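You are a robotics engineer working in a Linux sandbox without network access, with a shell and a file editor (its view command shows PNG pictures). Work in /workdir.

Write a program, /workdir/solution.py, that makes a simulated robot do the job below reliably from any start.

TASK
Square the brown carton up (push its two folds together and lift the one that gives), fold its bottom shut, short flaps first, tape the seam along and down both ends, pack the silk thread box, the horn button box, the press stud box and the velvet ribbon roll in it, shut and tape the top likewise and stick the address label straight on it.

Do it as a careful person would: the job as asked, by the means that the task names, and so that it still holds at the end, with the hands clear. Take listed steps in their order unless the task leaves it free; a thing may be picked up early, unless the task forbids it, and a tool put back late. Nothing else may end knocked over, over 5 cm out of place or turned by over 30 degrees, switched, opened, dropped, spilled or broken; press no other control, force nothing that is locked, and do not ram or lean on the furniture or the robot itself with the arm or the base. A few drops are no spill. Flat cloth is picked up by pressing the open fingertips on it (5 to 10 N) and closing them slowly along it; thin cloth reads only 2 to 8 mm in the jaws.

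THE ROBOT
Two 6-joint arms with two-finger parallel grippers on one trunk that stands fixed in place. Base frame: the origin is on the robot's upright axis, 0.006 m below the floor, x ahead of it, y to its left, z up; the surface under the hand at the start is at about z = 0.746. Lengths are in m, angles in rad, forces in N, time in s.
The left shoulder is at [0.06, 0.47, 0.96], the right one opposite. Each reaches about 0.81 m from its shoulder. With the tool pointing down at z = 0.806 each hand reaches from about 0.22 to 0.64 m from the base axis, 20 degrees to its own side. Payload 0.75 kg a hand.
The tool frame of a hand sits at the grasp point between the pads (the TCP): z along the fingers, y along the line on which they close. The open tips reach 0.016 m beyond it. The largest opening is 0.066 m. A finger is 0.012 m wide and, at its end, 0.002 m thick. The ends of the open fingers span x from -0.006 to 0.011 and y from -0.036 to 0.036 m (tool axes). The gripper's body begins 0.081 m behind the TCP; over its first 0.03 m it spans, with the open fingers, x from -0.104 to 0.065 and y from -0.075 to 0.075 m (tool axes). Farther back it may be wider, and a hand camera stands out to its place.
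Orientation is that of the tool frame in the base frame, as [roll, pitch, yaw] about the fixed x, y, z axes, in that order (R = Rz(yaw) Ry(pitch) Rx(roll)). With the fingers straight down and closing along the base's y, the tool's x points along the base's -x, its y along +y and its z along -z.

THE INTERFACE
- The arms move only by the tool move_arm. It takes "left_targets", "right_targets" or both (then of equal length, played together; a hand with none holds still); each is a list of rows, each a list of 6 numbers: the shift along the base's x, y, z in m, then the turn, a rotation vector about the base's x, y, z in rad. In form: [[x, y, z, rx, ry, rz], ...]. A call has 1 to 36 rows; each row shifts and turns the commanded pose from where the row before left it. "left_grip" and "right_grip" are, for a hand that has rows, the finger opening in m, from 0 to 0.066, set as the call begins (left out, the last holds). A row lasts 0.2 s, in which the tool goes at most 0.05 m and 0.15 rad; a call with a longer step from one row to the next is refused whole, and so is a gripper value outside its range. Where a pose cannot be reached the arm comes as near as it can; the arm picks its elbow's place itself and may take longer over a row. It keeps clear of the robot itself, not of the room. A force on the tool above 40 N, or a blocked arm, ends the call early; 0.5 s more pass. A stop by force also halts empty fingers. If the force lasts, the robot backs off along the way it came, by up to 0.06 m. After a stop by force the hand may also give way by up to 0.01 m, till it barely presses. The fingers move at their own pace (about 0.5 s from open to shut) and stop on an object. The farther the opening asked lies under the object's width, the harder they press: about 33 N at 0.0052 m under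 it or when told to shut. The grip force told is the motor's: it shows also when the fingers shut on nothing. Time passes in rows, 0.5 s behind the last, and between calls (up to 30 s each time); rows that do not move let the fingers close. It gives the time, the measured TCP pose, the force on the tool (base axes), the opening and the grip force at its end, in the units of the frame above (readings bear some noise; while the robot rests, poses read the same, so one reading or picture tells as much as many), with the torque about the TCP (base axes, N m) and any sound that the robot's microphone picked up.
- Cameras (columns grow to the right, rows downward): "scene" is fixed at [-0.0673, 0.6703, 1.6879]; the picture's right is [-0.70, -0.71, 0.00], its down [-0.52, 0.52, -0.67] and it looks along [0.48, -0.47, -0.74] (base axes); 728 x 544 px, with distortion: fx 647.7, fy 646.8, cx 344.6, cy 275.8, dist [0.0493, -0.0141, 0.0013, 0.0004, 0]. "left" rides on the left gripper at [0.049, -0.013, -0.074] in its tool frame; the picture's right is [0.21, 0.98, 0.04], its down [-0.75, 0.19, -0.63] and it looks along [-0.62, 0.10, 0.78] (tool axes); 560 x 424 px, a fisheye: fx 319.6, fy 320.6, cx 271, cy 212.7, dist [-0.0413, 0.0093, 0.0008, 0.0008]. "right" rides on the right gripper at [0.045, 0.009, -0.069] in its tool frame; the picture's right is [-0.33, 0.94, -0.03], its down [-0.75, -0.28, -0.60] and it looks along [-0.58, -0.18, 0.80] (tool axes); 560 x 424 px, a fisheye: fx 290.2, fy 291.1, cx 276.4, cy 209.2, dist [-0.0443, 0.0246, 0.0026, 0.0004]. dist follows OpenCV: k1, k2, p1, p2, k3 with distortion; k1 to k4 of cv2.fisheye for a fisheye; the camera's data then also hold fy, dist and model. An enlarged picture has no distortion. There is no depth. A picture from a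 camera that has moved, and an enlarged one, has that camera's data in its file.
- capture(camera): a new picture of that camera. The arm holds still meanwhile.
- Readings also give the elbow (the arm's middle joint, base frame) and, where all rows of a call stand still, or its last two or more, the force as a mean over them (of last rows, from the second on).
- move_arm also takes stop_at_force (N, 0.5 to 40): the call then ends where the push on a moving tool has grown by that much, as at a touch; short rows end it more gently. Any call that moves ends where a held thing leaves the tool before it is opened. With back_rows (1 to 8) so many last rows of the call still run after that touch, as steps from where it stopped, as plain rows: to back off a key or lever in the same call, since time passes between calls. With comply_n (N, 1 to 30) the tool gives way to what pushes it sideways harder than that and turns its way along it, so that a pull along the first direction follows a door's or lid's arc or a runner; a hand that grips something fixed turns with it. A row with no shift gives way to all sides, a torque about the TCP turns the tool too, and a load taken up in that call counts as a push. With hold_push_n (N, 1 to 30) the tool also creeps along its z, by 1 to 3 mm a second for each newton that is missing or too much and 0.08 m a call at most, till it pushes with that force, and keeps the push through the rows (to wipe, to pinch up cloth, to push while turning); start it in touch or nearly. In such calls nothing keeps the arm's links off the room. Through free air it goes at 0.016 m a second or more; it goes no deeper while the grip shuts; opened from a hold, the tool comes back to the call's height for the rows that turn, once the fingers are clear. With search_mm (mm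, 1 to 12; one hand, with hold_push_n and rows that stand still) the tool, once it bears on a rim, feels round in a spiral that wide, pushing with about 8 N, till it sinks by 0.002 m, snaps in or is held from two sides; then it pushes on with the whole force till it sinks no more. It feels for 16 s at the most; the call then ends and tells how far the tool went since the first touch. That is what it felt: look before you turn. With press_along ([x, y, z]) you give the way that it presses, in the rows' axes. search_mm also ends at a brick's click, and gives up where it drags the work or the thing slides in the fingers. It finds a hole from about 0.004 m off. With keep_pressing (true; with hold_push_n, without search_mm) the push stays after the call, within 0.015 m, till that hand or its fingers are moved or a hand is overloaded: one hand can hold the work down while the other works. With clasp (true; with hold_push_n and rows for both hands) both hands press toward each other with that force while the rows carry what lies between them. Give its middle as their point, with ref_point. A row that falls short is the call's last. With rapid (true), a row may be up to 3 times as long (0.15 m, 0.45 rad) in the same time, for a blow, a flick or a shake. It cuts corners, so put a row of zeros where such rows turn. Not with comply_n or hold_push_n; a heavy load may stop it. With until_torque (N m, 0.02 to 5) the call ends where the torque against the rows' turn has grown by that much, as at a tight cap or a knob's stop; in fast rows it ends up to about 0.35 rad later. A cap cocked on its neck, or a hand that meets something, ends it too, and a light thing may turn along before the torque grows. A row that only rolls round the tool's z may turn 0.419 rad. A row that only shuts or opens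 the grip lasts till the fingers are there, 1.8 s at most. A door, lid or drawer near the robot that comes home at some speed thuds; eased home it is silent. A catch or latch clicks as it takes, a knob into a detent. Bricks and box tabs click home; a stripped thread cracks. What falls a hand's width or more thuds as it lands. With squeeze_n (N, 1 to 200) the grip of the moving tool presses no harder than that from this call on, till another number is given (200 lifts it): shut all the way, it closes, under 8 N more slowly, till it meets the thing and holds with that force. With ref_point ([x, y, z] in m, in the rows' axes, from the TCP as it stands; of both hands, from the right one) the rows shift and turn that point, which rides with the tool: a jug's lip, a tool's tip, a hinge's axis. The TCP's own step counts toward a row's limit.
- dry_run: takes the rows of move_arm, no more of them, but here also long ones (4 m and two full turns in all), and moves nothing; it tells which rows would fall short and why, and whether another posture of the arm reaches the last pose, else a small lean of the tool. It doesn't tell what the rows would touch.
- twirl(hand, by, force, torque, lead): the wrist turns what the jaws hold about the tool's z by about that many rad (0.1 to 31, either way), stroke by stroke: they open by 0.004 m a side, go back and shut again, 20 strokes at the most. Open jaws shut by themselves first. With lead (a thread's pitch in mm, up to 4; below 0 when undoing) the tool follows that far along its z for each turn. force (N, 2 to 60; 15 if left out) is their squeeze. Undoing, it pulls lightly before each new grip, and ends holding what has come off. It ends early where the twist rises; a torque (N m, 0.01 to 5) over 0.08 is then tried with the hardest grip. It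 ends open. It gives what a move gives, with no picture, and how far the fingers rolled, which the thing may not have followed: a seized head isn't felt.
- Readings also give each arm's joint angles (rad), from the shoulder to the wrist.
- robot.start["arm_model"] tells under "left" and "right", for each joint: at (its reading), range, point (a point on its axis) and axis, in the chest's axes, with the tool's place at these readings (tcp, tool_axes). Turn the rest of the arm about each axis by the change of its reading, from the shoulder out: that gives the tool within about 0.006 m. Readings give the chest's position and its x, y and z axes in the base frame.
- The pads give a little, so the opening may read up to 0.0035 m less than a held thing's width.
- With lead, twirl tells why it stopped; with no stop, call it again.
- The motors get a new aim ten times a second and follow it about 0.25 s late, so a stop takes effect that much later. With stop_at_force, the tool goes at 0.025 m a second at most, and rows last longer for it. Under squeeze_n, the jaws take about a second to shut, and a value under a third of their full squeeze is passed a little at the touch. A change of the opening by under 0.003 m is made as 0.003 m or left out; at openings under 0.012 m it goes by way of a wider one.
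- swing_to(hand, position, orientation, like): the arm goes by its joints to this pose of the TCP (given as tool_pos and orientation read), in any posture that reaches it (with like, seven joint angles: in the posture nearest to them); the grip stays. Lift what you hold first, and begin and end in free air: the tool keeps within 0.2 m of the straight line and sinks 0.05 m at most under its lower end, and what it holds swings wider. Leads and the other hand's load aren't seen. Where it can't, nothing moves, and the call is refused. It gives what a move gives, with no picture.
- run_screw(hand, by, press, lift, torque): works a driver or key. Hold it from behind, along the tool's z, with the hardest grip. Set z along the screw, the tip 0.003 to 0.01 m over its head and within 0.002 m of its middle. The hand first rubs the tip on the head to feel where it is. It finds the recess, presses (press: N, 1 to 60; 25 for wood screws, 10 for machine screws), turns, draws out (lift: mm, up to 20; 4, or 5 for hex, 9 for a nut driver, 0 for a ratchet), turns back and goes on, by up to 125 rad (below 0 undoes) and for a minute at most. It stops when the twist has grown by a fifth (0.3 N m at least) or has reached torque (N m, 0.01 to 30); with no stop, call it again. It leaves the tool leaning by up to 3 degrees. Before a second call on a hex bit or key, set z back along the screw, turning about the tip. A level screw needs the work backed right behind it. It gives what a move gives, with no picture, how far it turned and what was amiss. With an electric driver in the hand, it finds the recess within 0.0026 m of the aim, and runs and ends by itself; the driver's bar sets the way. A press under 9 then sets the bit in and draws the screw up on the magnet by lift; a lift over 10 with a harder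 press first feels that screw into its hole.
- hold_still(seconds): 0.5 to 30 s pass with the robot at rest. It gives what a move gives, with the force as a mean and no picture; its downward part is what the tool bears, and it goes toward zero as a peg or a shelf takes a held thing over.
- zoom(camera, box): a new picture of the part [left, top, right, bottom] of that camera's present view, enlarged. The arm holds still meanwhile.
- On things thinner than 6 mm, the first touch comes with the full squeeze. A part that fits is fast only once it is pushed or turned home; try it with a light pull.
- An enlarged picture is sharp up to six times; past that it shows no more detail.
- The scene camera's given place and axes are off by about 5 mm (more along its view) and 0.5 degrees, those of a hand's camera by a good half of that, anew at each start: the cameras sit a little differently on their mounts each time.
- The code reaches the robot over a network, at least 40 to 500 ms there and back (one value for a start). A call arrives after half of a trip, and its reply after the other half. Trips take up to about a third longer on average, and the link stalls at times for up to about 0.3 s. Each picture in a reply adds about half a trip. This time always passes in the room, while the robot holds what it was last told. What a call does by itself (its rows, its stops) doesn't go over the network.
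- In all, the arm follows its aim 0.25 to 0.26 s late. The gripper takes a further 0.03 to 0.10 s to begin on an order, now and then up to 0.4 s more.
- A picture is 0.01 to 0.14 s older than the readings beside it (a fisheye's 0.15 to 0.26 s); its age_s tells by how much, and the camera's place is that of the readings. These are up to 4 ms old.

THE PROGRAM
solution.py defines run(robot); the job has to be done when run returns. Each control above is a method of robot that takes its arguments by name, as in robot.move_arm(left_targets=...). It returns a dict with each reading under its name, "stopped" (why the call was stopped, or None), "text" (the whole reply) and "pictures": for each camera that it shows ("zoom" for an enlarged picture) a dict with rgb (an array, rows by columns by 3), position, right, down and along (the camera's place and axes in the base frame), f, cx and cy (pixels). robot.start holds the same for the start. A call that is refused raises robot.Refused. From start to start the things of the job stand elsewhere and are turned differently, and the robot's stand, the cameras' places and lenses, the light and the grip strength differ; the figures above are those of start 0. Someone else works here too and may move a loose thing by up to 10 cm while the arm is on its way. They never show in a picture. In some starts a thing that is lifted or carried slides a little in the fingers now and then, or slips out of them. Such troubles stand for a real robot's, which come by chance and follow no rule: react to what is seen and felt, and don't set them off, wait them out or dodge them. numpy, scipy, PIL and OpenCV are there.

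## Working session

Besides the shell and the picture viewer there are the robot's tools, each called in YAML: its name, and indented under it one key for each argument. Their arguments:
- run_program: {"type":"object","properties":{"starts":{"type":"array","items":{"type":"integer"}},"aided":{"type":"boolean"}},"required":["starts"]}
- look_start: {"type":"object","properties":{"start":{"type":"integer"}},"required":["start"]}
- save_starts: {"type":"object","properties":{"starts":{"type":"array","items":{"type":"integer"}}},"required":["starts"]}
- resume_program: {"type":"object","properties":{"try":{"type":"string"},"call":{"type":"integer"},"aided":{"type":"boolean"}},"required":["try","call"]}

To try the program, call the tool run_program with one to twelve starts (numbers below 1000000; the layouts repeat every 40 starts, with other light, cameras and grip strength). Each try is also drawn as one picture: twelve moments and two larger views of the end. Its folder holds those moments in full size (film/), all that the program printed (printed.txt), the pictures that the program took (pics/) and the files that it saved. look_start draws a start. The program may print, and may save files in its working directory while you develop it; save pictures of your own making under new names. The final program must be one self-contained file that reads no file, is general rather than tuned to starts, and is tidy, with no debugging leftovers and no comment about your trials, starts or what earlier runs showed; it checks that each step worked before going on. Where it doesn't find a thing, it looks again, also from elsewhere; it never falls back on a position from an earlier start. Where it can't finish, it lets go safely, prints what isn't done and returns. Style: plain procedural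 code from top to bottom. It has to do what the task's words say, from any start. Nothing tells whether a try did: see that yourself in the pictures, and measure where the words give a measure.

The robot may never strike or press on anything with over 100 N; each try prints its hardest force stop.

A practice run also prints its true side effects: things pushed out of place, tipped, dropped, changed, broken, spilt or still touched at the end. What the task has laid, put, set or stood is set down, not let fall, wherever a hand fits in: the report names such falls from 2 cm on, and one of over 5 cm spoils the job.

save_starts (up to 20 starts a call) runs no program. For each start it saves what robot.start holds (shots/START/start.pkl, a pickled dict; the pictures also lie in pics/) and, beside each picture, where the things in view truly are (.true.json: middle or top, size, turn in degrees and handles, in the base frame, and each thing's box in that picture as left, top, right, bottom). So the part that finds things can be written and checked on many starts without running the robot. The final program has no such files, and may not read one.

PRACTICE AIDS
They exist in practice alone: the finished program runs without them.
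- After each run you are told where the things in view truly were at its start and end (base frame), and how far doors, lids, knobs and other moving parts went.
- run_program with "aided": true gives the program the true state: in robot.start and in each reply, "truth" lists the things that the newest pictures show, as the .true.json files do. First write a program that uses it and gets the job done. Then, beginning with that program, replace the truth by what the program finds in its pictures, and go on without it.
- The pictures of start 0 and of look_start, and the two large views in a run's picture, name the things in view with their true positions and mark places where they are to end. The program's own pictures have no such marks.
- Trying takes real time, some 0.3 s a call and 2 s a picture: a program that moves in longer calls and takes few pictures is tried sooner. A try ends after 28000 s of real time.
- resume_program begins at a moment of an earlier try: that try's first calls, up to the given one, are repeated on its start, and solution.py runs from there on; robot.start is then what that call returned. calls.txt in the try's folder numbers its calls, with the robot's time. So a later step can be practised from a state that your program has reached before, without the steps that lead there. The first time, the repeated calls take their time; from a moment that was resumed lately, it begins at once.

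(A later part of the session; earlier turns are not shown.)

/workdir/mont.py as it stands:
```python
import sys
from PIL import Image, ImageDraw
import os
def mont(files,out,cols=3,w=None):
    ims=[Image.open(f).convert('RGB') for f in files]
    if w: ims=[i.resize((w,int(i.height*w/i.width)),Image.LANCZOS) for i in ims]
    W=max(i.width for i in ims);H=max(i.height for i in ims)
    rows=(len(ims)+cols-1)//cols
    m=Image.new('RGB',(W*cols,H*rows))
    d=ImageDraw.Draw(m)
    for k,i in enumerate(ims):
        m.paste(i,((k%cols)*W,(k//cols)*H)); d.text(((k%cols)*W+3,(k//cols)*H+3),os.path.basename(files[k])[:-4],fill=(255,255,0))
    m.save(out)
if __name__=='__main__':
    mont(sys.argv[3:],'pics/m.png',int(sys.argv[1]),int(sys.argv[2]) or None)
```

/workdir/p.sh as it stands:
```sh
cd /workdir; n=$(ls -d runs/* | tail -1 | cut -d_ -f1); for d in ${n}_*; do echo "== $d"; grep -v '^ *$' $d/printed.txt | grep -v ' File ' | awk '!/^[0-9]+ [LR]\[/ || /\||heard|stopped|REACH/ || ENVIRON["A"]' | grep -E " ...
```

resume_program:
  try: "075_start9"
  call: 130
  aided: true

```text
start 9: the program ran to its end; ended at 422 s after 11 calls; force stops 0; side effects: swap carton back bottom is still touched; swap carton right top is still touched; picture: runs/076_start9/film.png
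truly, at the start (base frame, m): brown carton middle [0.449, -0.078, 0.745], turned -93.0 degrees; silk thread box middle [0.343, 0.147, 0.76], turned -145.0 degrees; brown carton inside top [0.405, -0.076, 0.821], turned -93.0 degrees; horn button box middle [0.376, 0.245, 0.759], turned 87.0 degrees; press stud box middle [0.566, 0.259, 0.757], turned 161.0 degrees; velvet ribbon roll middle [0.427, 0.128, 0.757], turned 50.0 degrees; address label middle [0.535, 0.143, 0.818], turned -93.0 degrees; label feeder middle [0.561, 0.142, 0.78], turned -93.0 degrees; brown carton front bottom flap middle [0.361, -0.074, 0.745], turned to 0.0 degrees (shut 90.0, open 0.0); brown carton left bottom flap middle [0.366, -0.044, 0.751], turned to 0.0 degrees (shut 90.0, open 0.0); brown carton back bottom flap middle [0.353, -0.223, 0.754], turned to 0.0 degrees (shut 90.0, open 0.0); brown carton left wall middle [0.451, -0.048, 0.751], turned to 2.0 degrees (shut 90.0, open 0.0); brown carton right bottom flap middle [0.356, -0.254, 0.747], turned to -0.0 degrees (shut 90.0, open 0.0); black project board middle [0.441, -0.153, 0.737], turned -93.0 degrees; brown carton back wall middle [0.442, -0.228, 0.754], turned to 178.0 degrees (shut 90.0, open 0.0); brown carton right wall middle [0.44, -0.258, 0.747], turned to 2.0 degrees (shut 90.0, open 0.0)
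truly, at the end (base frame, m): brown carton middle [0.37, -0.201, 0.869], turned -48.0 degrees; silk thread box middle [0.343, 0.147, 0.76], turned -145.0 degrees; brown carton inside top [0.427, -0.15, 0.914], turned -48.0 degrees; horn button box middle [0.376, 0.244, 0.759], turned 87.0 degrees; velvet ribbon roll middle [0.427, 0.128, 0.757], turned 50.0 degrees; address label middle [0.535, 0.143, 0.818], turned -93.0 degrees; brown carton back bottom flap middle [0.456, -0.124, 0.92], turned to 90.3 degrees (shut 90.0, open 0.0); brown carton right top flap middle [0.493, -0.225, 0.785], turned to 10.8 degrees (shut 90.0, open 0.0); brown carton left bottom flap middle [0.382, -0.099, 0.916], turned to 90.0 degrees (shut 90.0, open 0.0); brown carton back wall middle [0.485, -0.099, 0.869], turned to 90.1 degrees (shut 90.0, open 0.0); brown carton right wall middle [0.498, -0.23, 0.869], turned to 89.9 degrees (shut 90.0, open 0.0); brown carton front bottom flap middle [0.398, -0.176, 0.92], turned to 90.2 degrees (shut 90.0, open 0.0); brown carton left wall middle [0.356, -0.07, 0.869], turned to 89.9 degrees (shut 90.0, open 0.0); brown carton front top flap middle [0.37, -0.201, 0.781], turned to 0.5 degrees (shut 90.0, open 0.0); brown carton right bottom flap middle [0.473, -0.201, 0.916], turned to 90.0 degrees (shut 90.0, open 0.0); black project board middle [0.441, -0.153, 0.737], turned -93.0 degrees
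truly, parts that move: brown carton front bottom flap turns from 90 (shut) to 0 (open) degrees: 0 at the start, 0 to 90.2 on the way, 90.2 at the end; brown carton left bottom flap turns from 90 (shut) to 0 (open) degrees: 0 at the start, 0 to 90 on the way, 90 at the end; brown carton back bottom flap turns from 90 (shut) to 0 (open) degrees: 0 at the start, 0 to 90.3 on the way, 90.3 at the end; brown carton left wall turns from 90 (shut) to 0 (open) degrees: 2 at the start, 2 to 89.9 on the way, 89.9 at the end; brown carton right bottom flap turns from 90 (shut) to 0 (open) degrees: -0 at the start, -0 to 90 on the way, 90 at the end; brown carton back wall turns from 90 (shut) to 0 (open) degrees: 178 at the start, 90.1 to 178 on the way, 90.1 at the end; brown carton right wall turns from 90 (shut) to 0 (open) degrees: 2 at the start, 2 to 89.9 on the way, 89.9 at the end; brown carton back top flap turns from 90 (shut) to 0 (open) degrees: 0.9 at the start, 0.9 to 0.9 on the way, 0.9 at the end
```

```bash
cd /workdir && sed -i 's|s/ g0.0//g;|s/ g0.0//g; s/ [BFLR]B=90//g;|' p.sh; sh p.sh
```

```text
== runs/076_start9
STAGE turn at 130
 carton off [0. 0. 0.] 0 up 1.0 [90. 90. 90. 90.] 
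136 L[441 -97 930] e[1 -1 14] F[-1 -1 11] | W89.9 c[380,-208,869] y-43 t90 
140 R[447 -270 772] e[7 -7 -1] F[13 -2 -6] g35.6 | W89.9 c[370,-201,869] y-48 t90 RT=11 
Traceback (most recent call last):
<run_path>.Trouble: a flap was missed
END 141 421
```

```bash
cd /workdir && python3 mont.py 4 400 $(for s in 1 2 3 5 8 11 12 14 16 17 18 19; do echo shots/$s/pics/000_scene.png; done); cp pics/m.png pics/m1.png; python3 mont.py 4 400 $(for s in 1 2 3 5 8 11 12 14; do echo shots/$s/pics/000_right.png; done)
```

```text
(no output)
```

View /workdir/pics/m1.png

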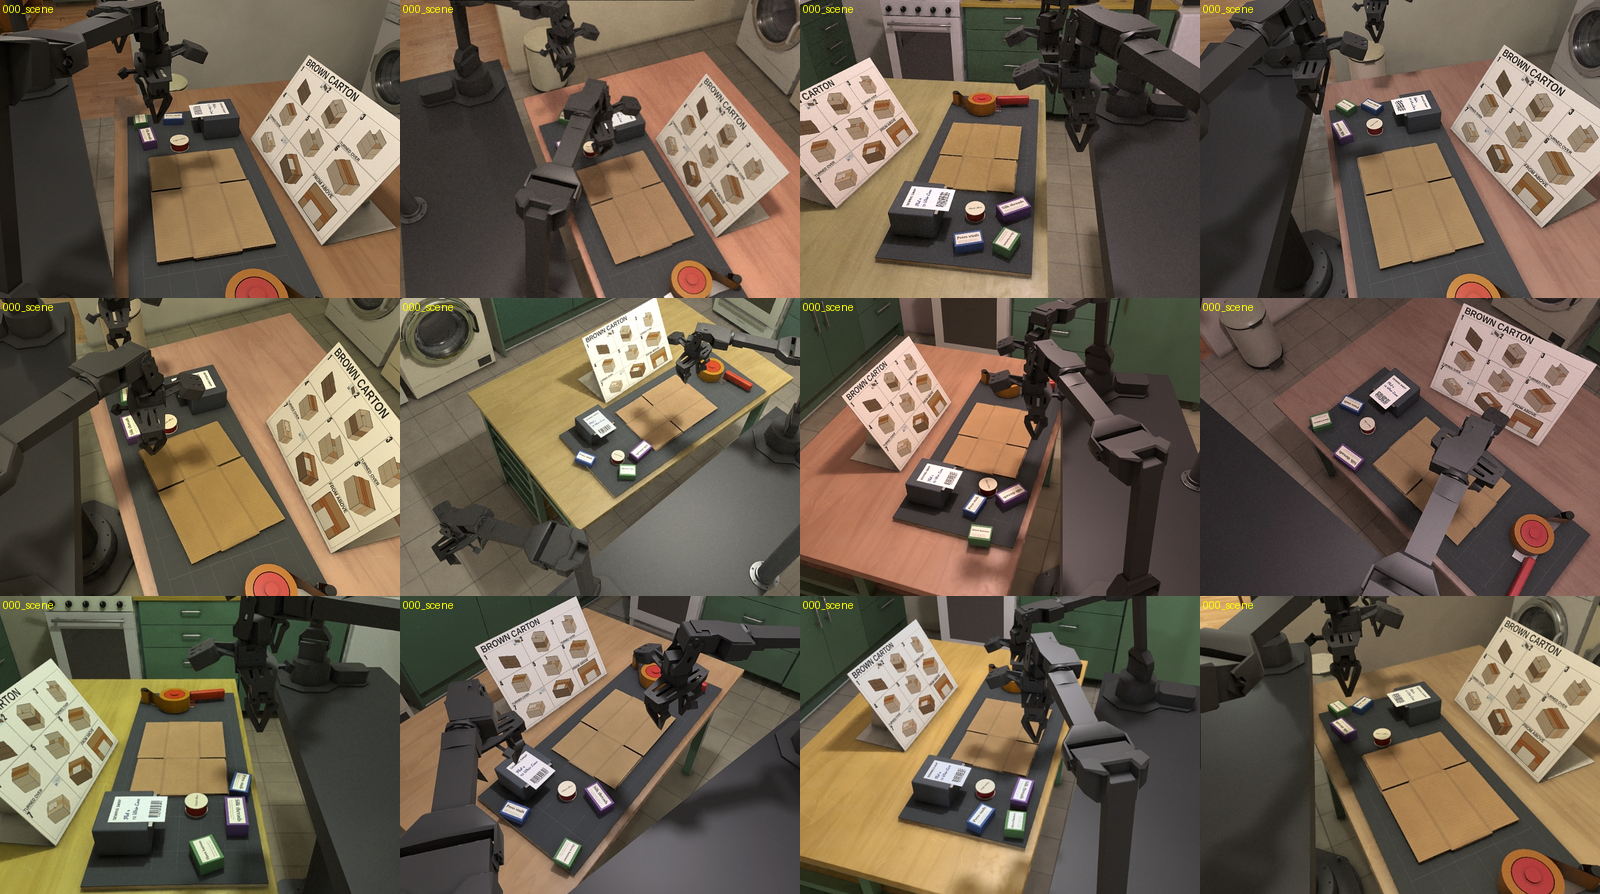

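View /workdir/pics/m.png

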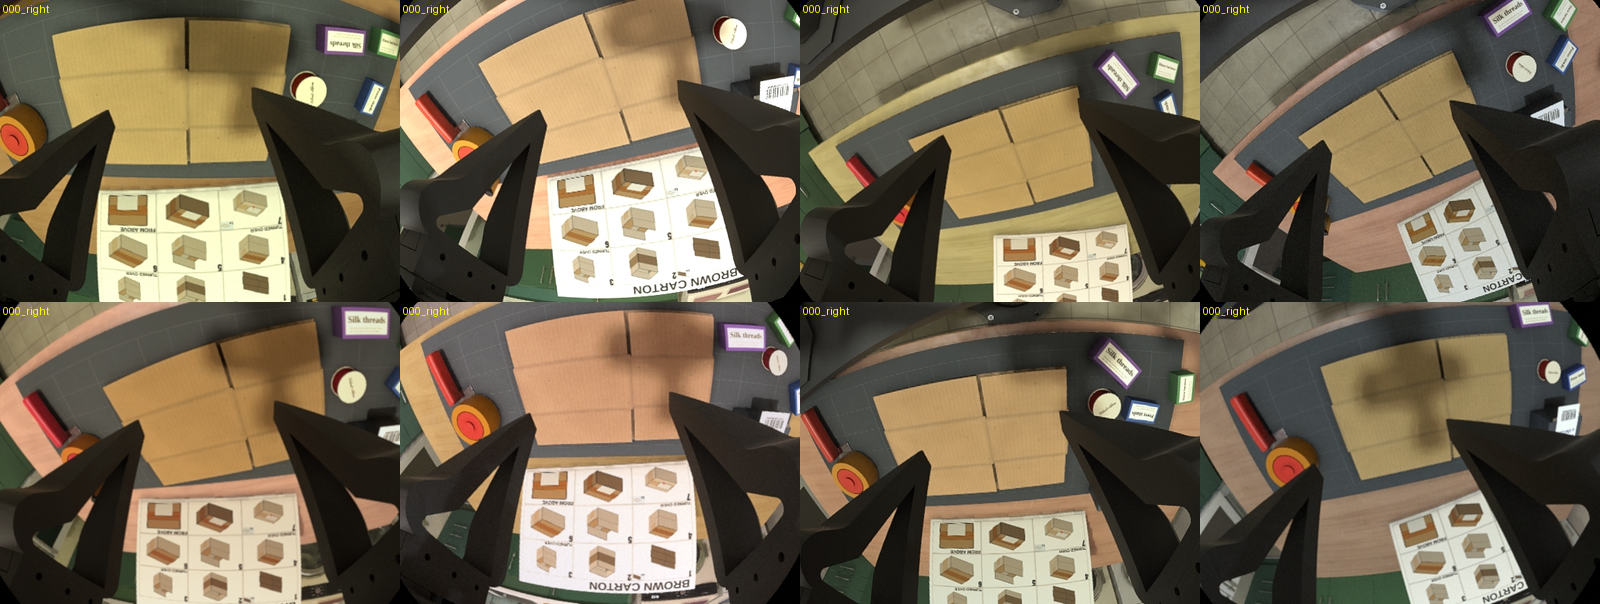

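```bash
cd /workdir && ls && wc -l src/* dev/* && cat src/1_arm.py src/2_room.py src/3_things.py
```

```text
b.sh
d.sh
dev
mont.py
p.sh
pics
r.py
runs
s.sh
shots
show_truth.py
solution.py
src
start0
tools.py
v.sh
w.sh
z.sh
  244 src/1_arm.py
  204 src/2_room.py
   60 src/3_things.py
  729 src/5_job.py
  111 dev/aid.py
  218 dev/arm_v1.py
   20 dev/cam.py
   39 dev/dry.py
   94 dev/h.py
   56 dev/kin.py
    8 dev/lay.py
    3 dev/t.py
  165 dev/x0.py
 1951 total
import math
from itertools import product

import cv2
import numpy as np
from scipy import ndimage
from scipy.optimize import least_squares
from scipy.spatial.transform import Rotation

X, Y, Z = np.eye(3)
DEG = np.pi / 180
SIDES = ("left", "right")
SHOULDER = {"left": np.array([0.06, 0.47, 0.96]), "right": np.array([0.06, -0.47, 0.96])}
MIRROR = {"left": np.array([-1, 1, 1, -1, 1, -1]), "right": np.ones(6)}
UPPER, BEND, FORE, HAND = 0.30585, 0.19595, 0.3, 0.1997
LOW = np.array([-3.0, -1.75, 0.36, -3.0, 0.12, -3.0])
HIGH = np.array([3.0, 1.21, 3.05, 3.0, 2.16, 3.0])
STIFFNESS = np.array([150, 265, 227, 60, 100, 10])
TIP = np.array([0.002, 0, 0.016])

S = {}


class Trouble(Exception):
    """A step can't be done, or didn't work."""


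# ---------------------------------------------------------------- geometry

def unit(v):
    v = np.asarray(v, float)
    return v / np.linalg.norm(v)


def rot(v):
    x, y, z = v
    a = math.sqrt(x * x + y * y + z * z) + 1e-12
    k = np.array([[0, -z, y], [z, 0, -x], [-y, x, 0]]) / a
    return np.eye(3) + math.sin(a) * k + (1 - math.cos(a)) * k @ k


def rotvec(m):
    return Rotation.from_matrix(m).as_rotvec()


def frame(z, x):
    """Tool axes with the fingers along z and the camera's side toward x."""
    z = unit(z)
    x = unit(x - np.dot(x, z) * z)
    return np.column_stack([x, np.cross(z, x), z])


def spin(axis, degrees):
    return rot(axis * degrees * DEG)


def tool(tilt, heading, roll):
    """Tool axes that are tilted from straight down toward a heading; at roll 0 the camera is underneath."""
    return spin(Z, heading) @ spin(Y, 180 - tilt) @ spin(Z, roll)


def heading_of(v):
    return math.atan2(v[1], v[0]) / DEG


# ---------------------------------------------------------------- arms
# A pose is (place of the fingertips' middle, tool axes).

def forward(side, q):
    """Elbow, wrist, fingertips and tool axes at these joint angles."""
    base = rot(Z * q[0])
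    elbow = SHOULDER[side] + base @ rot(Y * (q[1] + BEND)) @ Z * UPPER
    arm = base @ rot(Y * (q[1] + q[2]))
    wrist = elbow + arm @ Z * FORE
    m = arm @ rot(Z * q[3]) @ rot(Y * q[4]) @ rot(Z * q[5])
    return elbow, wrist, wrist + m @ (Z * HAND + TIP), m


def arm_angles(wrist):
    """The first three joint angles for the wrist at a place, counted from the shoulder."""
    d = np.linalg.norm(wrist)
    e = math.acos((d * d - UPPER ** 2 - FORE ** 2) / (2 * UPPER * FORE))
    lift = math.acos(wrist[2] / d) - math.atan2(FORE * math.sin(e), UPPER + FORE * math.cos(e))
    return math.atan2(wrist[1], wrist[0]), lift - BEND, e + BEND


def posture(side, p, m):
    """The joint angles that reach a pose, or None."""
    wrist = p - m @ (Z * HAND + TIP) - SHOULDER[side]
    if not 0.05 < np.linalg.norm(wrist) < UPPER + FORE:
        return None
    q0, q1, q2 = arm_angles(wrist)
    n = (rot(Z * q0) @ rot(Y * (q1 + q2))).T @ m
    q = np.array([q0, q1, q2, math.atan2(n[1, 2], n[0, 2]), math.atan2(math.hypot(n[0, 2], n[1, 2]), n[2, 2]),
                  math.atan2(n[2, 1], -n[2, 0])])
    return q if np.all(q >= LOW) and np.all(q <= HIGH) else None


def joints(side):
    return np.delete(np.array(S["reply"][side + "_joint angles"], float), 2) * MIRROR[side]


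def pose(side):
    """Where the hand is read to be."""
    m = Rotation.from_euler("xyz", S["reply"][side + "_orientation"]).as_matrix()
    return np.array(S["reply"][side + "_tool_pos"]) + m @ TIP, m


def aim(side):
    """Where the hand was last sent."""
    return S[side]["aim"]


def width(side):
    return S["reply"][side + "_grip_width"]


def reset_aim(side, at=None):
    """Take up the arm from a pose that was commanded as it is, or from where it stopped."""
    q, drag = joints(side), np.array([0, 1, 0.6, 0, 0, 0]) * bool(at)
    S[side] = dict(sent=at or forward(side, q + lead(side, q, drag))[2:], aim=at or pose(side), q=q, drag=drag,
                   trim=np.zeros(6), known=bool(at))


def lead(side, q, drag):
    """By how much the joints must be led to make up for their sag and friction."""
    r = np.linalg.norm((forward(side, q)[1] - SHOULDER[side])[:2]) - 0.45
    sag = np.array([0, 24 + 62 * r, 6.3, 0, 0, 0])
    friction = np.array([3.4, 20 + 35 * r, 9 + 10 * r, 4, 5, 4])
    return (friction * drag - sag) / 1000


def pushing(side, p, m, force):
    """The pose to aim at so that the fingertips, held up at p, push with a force."""
    q = posture(side, p, m)
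    if q is None:
        return p, m
    torque = np.array([(forward(side, q + d)[2] - p) @ force for d in np.eye(6) * 1e-5]) / 1e-5
    return forward(side, np.clip(q + torque / STIFFNESS, LOW + 0.001, HIGH - 0.001))[2:]


def step_between(a, b):
    return np.r_[(b[0] - b[1] @ TIP) - (a[0] - a[1] @ TIP), rotvec(b[1] @ a[1].T)]


def advance(side, arm, p, m):
    """Move an arm's aim on to a pose, and give the row that leads there."""
    q = posture(side, p, m)
    if q is None or np.abs(q - arm["q"]).max() > 1.2:
        raise Trouble(f"the {side} hand can't reach {np.round(p, 3)}")
    drag = np.clip(arm["drag"] + (q - arm["q"]) / 0.002, -1, 1)
    trim = arm["trim"] * np.exp(-np.abs(q - arm["q"]).max() / 0.5)
    sent = forward(side, np.clip(q + lead(side, q, drag) + trim, LOW - 0.04, HIGH + 0.005))[2:]
    row = step_between(arm["sent"], sent)
    arm.update(sent=sent, aim=(p, m), q=q, drag=drag, trim=trim)
    return row


def move(left=None, right=None, step=0.025, turn=0.12, **options):
    """Take one hand or both through lists of poses. Tells whether the move ran to its end."""
    ways = {s: w for s, w in zip(SIDES, (left, right)) if w is not None}
    arms = {s: dict(S[s]) for s in ways}
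    rows = {s: [] for s in ways}
    for goals in zip(*ways.values()):
        legs = {}
        for s, (p, m) in zip(ways, goals):
            p0, m0 = arms[s]["aim"]
            legs[s] = p0, m0, p - p0, rotvec(m @ m0.T)
        n = max(max(np.linalg.norm(dp) / step, np.linalg.norm(dm) / turn) for _, _, dp, dm in legs.values())
        n = max(1, int(np.ceil(n)))
        for k in np.arange(1, n + 1) / n:
            steps = {s: advance(s, arms[s], p + k * dp, rot(k * dm) @ m) for s, (p, m, dp, dm) in legs.items()}
            parts = 1 + int(max(max(np.linalg.norm(v[:3]) / 0.049, np.linalg.norm(v[3:]) / 0.149)
                                for v in steps.values()))
            for s in ways:
                rows[s] += [(steps[s] / parts).tolist()] * parts
    for i in range(0, max(map(len, rows.values())), 36):
        S["reply"] = S["robot"].move_arm(**{s + "_targets": rows[s][i:i + 36] for s in ways}, **options)
        if S["reply"]["stopped"] or "out of reach" in S["reply"]["text"]:
            for s in SIDES if S["reply"]["stopped"] else ways:
                reset_aim(s)
            return False
    S.update(arms)
    return True


def go(side, p, m=None, **options):
    return move(**{side: [(p, aim(side)[1] if m is None else m)]}, **options)


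def shift(side, by, **options):
    return go(side, aim(side)[0] + by, **options)


def grip(side, opening, **options):
    move(**{side: [aim(side)] * 3, side + "_grip": opening}, **options)
    return width(side)


def settle(*sides, within=0.0025):
    """In free air, take out what is left between the aim and the reading."""
    for _ in range(2):
        off = [s for s in sides if np.linalg.norm(aim(s)[0] - pose(s)[0]) > within]
        if not off:
            return
        for s in off:
            arm = S[s]
            arm["trim"] = np.clip(arm["trim"] + arm["q"] - joints(s), -0.08, 0.08)
            arm["q"] = joints(s)
        move(**{s: [aim(s)] for s in off})


def take_up(side):
    """Make the commanded pose of a free hand known again."""
    p, m = pose(side)
    S["reply"] = S["robot"].swing_to(hand=side, position=(p - m @ TIP).tolist(),
                                     orientation=Rotation.from_matrix(m).as_euler("xyz").tolist(),
                                     like=list(S["reply"][side + "_joint angles"]))
    reset_aim(side, None if S["reply"]["stopped"] else (p, m))


def pin(side, force):
    """Press down, and keep pressing till the hand is moved."""
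    move(**{side: [aim(side)] * 18}, hold_push_n=force, press_along=[0, 0, -1], keep_pressing=True)


def unpin(side):
    shift(side, Z * 0.075, step=0.008)
    take_up(side)


def wait(seconds):
    while seconds > 0:
        S["reply"] = S["robot"].hold_still(seconds=float(np.clip(seconds, 0.5, 30)))
        seconds -= 30


def bear_down(side, by, most=0.03):
    """Lower the aim till it lies this far under the hand. Tells whether something holds the hand up."""
    lowest = aim(side)[0][2] - most
    while (missing := by - (pose(side)[0] - aim(side)[0])[2]) > 0.002:
        if aim(side)[0][2] < lowest or not shift(side, -Z * missing, step=0.005):
            return False
    return True


# ---------------------------------------------------------------- room to move
# A block is (middle, axes, half sizes). S["room"] names lists of blocks; S["held"] has those in each hand.

def block(o, m, low, high):
    """A block from two corners, in mm along the axes m from o."""
    low, high = np.array(low) / 1000, np.array(high) / 1000
    return o + m @ (low + high) / 2, m, (high - low) / 2


def moved(blocks, p, m):
    return [(p + m @ c, m @ k, half) for c, k, half in blocks]


STAND = [block(np.zeros(3), np.eye(3), *corners) for corners in (
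    ((-300, -650, 600), (200, 650, 820)), ((-150, -40, 800), (0, 40, 1600)))]
BODY = [block(-TIP, np.eye(3), *corners) for corners in (
    ((-26, -76, -98), (30, 76, -73)), ((-34, -25, -185), (25, 25, -98)), ((-110, -25, -137), (-34, 25, -93)),
    ((30, -28, -92), (68, 28, -62)), ((-45, -45, -245), (45, 45, -180)))]
FINGER = np.array([(x, y, z) for z, xs, ys in (
    (16, (-4, 8), (0, 2)), (0, (-8, 12), (1, 9)), (-15, (-13, 17), (2, 16)), (-30, (-19, 24), (4, 23)),
    (-45, (-24, 35), (6, 27)), (-60, (-16, 26), (6, 27))) for x in xs for y in ys]) / 1000 - TIP
FINGER = np.vstack([FINGER, (FINGER[4:] + FINGER[:-4]) / 2])


def fingers(opening):
    finger = FINGER + Y * opening / 2
    return np.vstack([finger, finger * [1, -1, 1]])


def forearm(side, q):
    elbow, wrist = forward(side, q)[:2]
    return block(elbow, rot(Z * q[0]) @ rot(Y * (q[1] + q[2])), (-35, -40, -30), (35, 40, 300))


def arm_blocks(side, q, opening):
    wide = opening * 500
    jaws = [block(-TIP, np.eye(3), (low, -thick - wide, back), (high, thick + wide, front))
            for low, high, thick, back, front in ((-24, 35, 27, -73, -28), (-16, 20, 19, -28, -5), (-7, 11, 8, -5, 16))]
    return moved(BODY + jaws + S["held"][side], *forward(side, q)[2:]) + [forearm(side, q)]


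def distance(points, blocks):
    """The least distance of points from blocks; below zero inside one."""
    if not blocks or not len(points):
        return 1.0
    c, m, half = (np.array(v) for v in zip(*blocks))
    d = np.abs((points - c[:, None]) @ m) - half[:, None]
    deep = d.max(-1).min()
    return deep if deep < 0 else math.sqrt((np.maximum(d, 0) ** 2).sum(-1).min())


def apart(some, others):
    """The least gap between two lists of blocks, by their separating axes; below zero if they overlap."""
    if not some or not others:
        return 1.0
    c, m, a = (np.array(v)[:, None] for v in zip(*some))
    d, k, b = (np.array(v)[None] for v in zip(*others))
    r, t = m.swapaxes(2, 3) @ k, m.swapaxes(2, 3) @ (d - c)[..., None]
    a, b, s = a[..., None], b[:, :, None], np.abs(r) + 1e-6
    u, v = [1, 2, 0], [2, 0, 1]
    faces = np.maximum(np.abs(t) - a - (s * b).sum(3, keepdims=True),
                       np.abs((t * r).sum(2, keepdims=True)) - b - (s * a).sum(2, keepdims=True))
    edges = (np.abs(t[:, :, v] * r[:, :, u] - t[:, :, u] * r[:, :, v]) - a[:, :, u] * s[:, :, v] - a[:, :, v] * s[:, :, u]
             - b[..., u] * s[..., v] - b[..., v] * s[..., u]) / np.sqrt(np.maximum(1 - r * r, 1e-16))
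    return np.maximum(faces, edges).max((2, 3)).min()


def other(side):
    return SIDES[side == "left"]


def blocks_but(*names):
    return [b for name, blocks in S["room"].items() if name not in names for b in blocks]


def clearance(side, q, opening, touch=(), skip=(), near=(), beside=()):
    """The room round an arm. Its fingers and load may meet what touch names and the blocks near;
    beside are the other arm's blocks."""
    p, m = forward(side, q)[2:]
    tips, body, load = p + fingers(opening) @ m.T, [*moved(BODY, p, m), forearm(side, q)], moved(S["held"][side], p, m)
    untouched, robot = blocks_but(*touch, *skip), [(c, k, half + 0.01) for c, k, half in (*STAND, *beside)]
    return min(distance(tips, untouched + robot), apart(load, untouched + robot), apart(body, [*blocks_but(*skip), *near, *robot]))


def slack(q):
    """How far the joints are from their ends, as a length to compare with a clearance."""
    return min((q - LOW).min(), (HIGH - q).min()) * 0.1


def margin(side, poses, opening=0.0, near=None, **options):
    """The least room that an arm has along poses; below zero if it can't go there."""
    qs = []
    for at in poses:
        q = posture(side, *at)
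        if q is None or (qs and np.abs(q - qs[-1]).max() > 2):
            return -1.0
        qs.append(q)
    least = min(map(slack, qs))
    for q, blocks in zip(qs, near or [()] * len(qs)):
        least = min(least, clearance(side, q, opening, near=blocks, **options))
        if least < -0.005:
            break
    return least


def gap(poses, blocks, opening=0.0):
    """How near a hand comes to blocks along poses."""
    return min(min(distance(p + fingers(opening) @ m.T, blocks), apart(moved(BODY, p, m), blocks)) for p, m in poses)


def resting(side):
    """The blocks of an arm where it is."""
    return arm_blocks(side, S[side]["q"], width(side))


def choose(what, options, score, enough=0.015, least=0.002):
    """The first option that leaves enough room, or else the one that leaves most."""
    best, most = None, least
    for option in options:
        room = score(option)
        if room > most:
            best, most = option, room
        if room >= enough:
            break
    if best is None:
        raise Trouble(f"there is no room to {what}")
    return best


def choose_pair(what, options, way, score, opening=0.0, enough=0.015):
    """An option for each hand, such that both have room and their ways keep apart."""
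    good = {}
    for side in SIDES:
        good[side] = []
        for option in options[side]:
            room = min(score(side, option), enough)
            if room > 0:
                good[side].append((room, option, [posture(side, *at) for at in way(side, option)]))
            if sum(found[0] >= enough for found in good[side]) >= 25:
                break

    def together(pair):
        left, right = pair
        apart = min(clearance("left", a, 0.0, skip=S["room"], beside=arm_blocks("right", b, opening))
                    for a, b in zip(left[2], right[2]))
        return min(left[0], right[0], apart)

    ranked = [list(enumerate(sorted(good[side], key=lambda found: -found[0])[:25])) for side in SIDES]
    pairs = sorted(product(*ranked), key=lambda pair: pair[0][0] + pair[1][0])
    left, right = choose(what, ((a[1], b[1]) for a, b in pairs), together, enough)
    return {"left": left[1], "right": right[1]}


def hold(side, blocks=(), at=None):
    """Note what a hand carries, from its blocks in the room while the hand is at a pose."""
    p, m = at or pose(side)
    S["held"][side] = moved(blocks, -m.T @ p, m.T)


def travel(side, p, m, opening=None, **options):
    """Go through free air to a pose, by a detour if the direct way is too tight."""
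    if not S[side]["known"]:
        take_up(side)
    start, end = S[side]["q"], posture(side, p, m)
    if end is None:
        raise Trouble(f"the {side} hand can't reach {np.round(p, 3)}")
    beside = resting(other(side))
    wide = max(width(side), opening or 0)
    ends = [(q, clearance(side, q, wide, beside=beside) - 0.004) for q in (start, end)]

    def route(vias):
        stops = [start, *vias, end]
        return [q for a, b in zip(stops, stops[1:]) for q in np.linspace(a, b, int(np.abs(b - a).max() / 0.08) + 2)[1:]]

    def spare(qs):
        least = 1.0
        for q in qs[::3] + qs[1::3] + qs[2::3]:
            wanted = min(0.035, *(room + 0.04 * np.abs(q - e).max() for e, room in ends))
            least = min(least, clearance(side, q, wide, beside=beside) - wanted)
            if least < -0.015:
                break
        return least

    def raised(q, by):
        wrist = forward(side, q)[1] - SHOULDER[side] + Z * by
        return np.r_[arm_angles(wrist * min(1, 0.56 / np.linalg.norm(wrist))), q[3:]]

    def detours():
        yield []
        for by in (0.05, 0.1, 0.17, 0.25, 0.35):
            yield [raised((start + end) / 2, by)]
            yield [raised(start, by), raised(end, by)]
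        random = np.random.default_rng(0)
        for spread in np.linspace(0.2, 0.9, 150):
            yield [np.clip(raised(q, 0.12) + random.normal(0, spread, 6) * [0.5, 0.5, 0.5, 1, 0.6, 1], LOW + 0.1, HIGH - 0.1)
                   for q in (start, end)]

    qs = choose(f"move the {side} hand", map(route, detours()), spare, enough=0, least=-0.015)
    if opening is not None:
        options[side + "_grip"] = opening
    if not move(**{side: [forward(side, q)[2:] for q in qs]}, step=0.045, turn=0.145, **options):
        raise Trouble(f"the {side} hand was stopped on its way: {S['reply']['stopped']}")


# ---------------------------------------------------------------- the things of the job
# The standing carton has x across the seam, y along it and z up, from the middle of its walls.
# Its walls and upper flaps count round from +x; a flap's angle is 0 upright and 90 shut.

HALF = np.array([0.0765, 0.1065])
HINGE = np.array([0.0505, 0.0465])
FLAP, CARD = 0.075, 0.0035
LID = HINGE[0] + CARD / 2
FLAPS = ("far flap", "left flap", "near flap", "right flap")
CARTON = ("walls", *FLAPS)
GOODS = ("silk thread box", "horn button box", "press stud box", "velvet ribbon roll")
HANDLE, ROLLER, ROLLER_RADIUS = np.array([-0.036, -0.017, 0.016]), np.array([0.141, -0.051, 0.029]), 0.012


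def wall_axes(k, i):
    return k @ spin(Z, 90 * i)


def flap_frame(c, k, i, angle):
    """The middle of a flap's crease, and axes with x out of its outer face and z toward its edge."""
    m = wall_axes(k, i)
    return c + m @ [HALF[i % 2], 0, HINGE[i % 2]], m @ spin(Y, -angle)


def flap_block(c, k, i, angle):
    wide = HALF[1 - i % 2] * 1000 - 1
    return block(*flap_frame(c, k, i, angle), (-2, -wide, 0), (2, wide, FLAP * 1000))


def wall_blocks(c, k, depth):
    out, wide, high = (1000 * np.tile(v, 2) for v in (HALF, HALF[::-1], HINGE))
    return [block(c, wall_axes(k, i), (out[i] - 2, -wide[i], -depth * 1000), (out[i] + 2, wide[i], high[i]))
            for i in range(4)]


def note_carton(c, k, flaps):
    S["carton"], S["flaps"] = (c, k), list(flaps)
    S["room"]["walls"] = wall_blocks(c, k, min(c[2] - S["board"][0][2], 1 if k[2, 2] > 0.99 else LID))
    for i, name in enumerate(FLAPS):
        S["room"][name] = [flap_block(c, k, i, flaps[i])]


def note_flaps(angles):
    note_carton(*S["carton"], [angles.get(i, a) for i, a in enumerate(S["flaps"])])


def tube_block(c, k):
    return c, k, np.r_[HALF + CARD / 2, HINGE[0] + FLAP]


def closed_block(c, k):
    return block(c, k, (-79, -109, -126), (79, 109, 53))


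def gun_blocks(g, m):
    return [block(g, m, *corners) for corners in (
        ((-20, -24, 0), (90, 40, 58)), ((3, -47, 0), (67, 63, 58)), ((-153, -32, 12), (-20, -2, 46)),
        ((60, -63, 0), (153, -25, 58)))]
```

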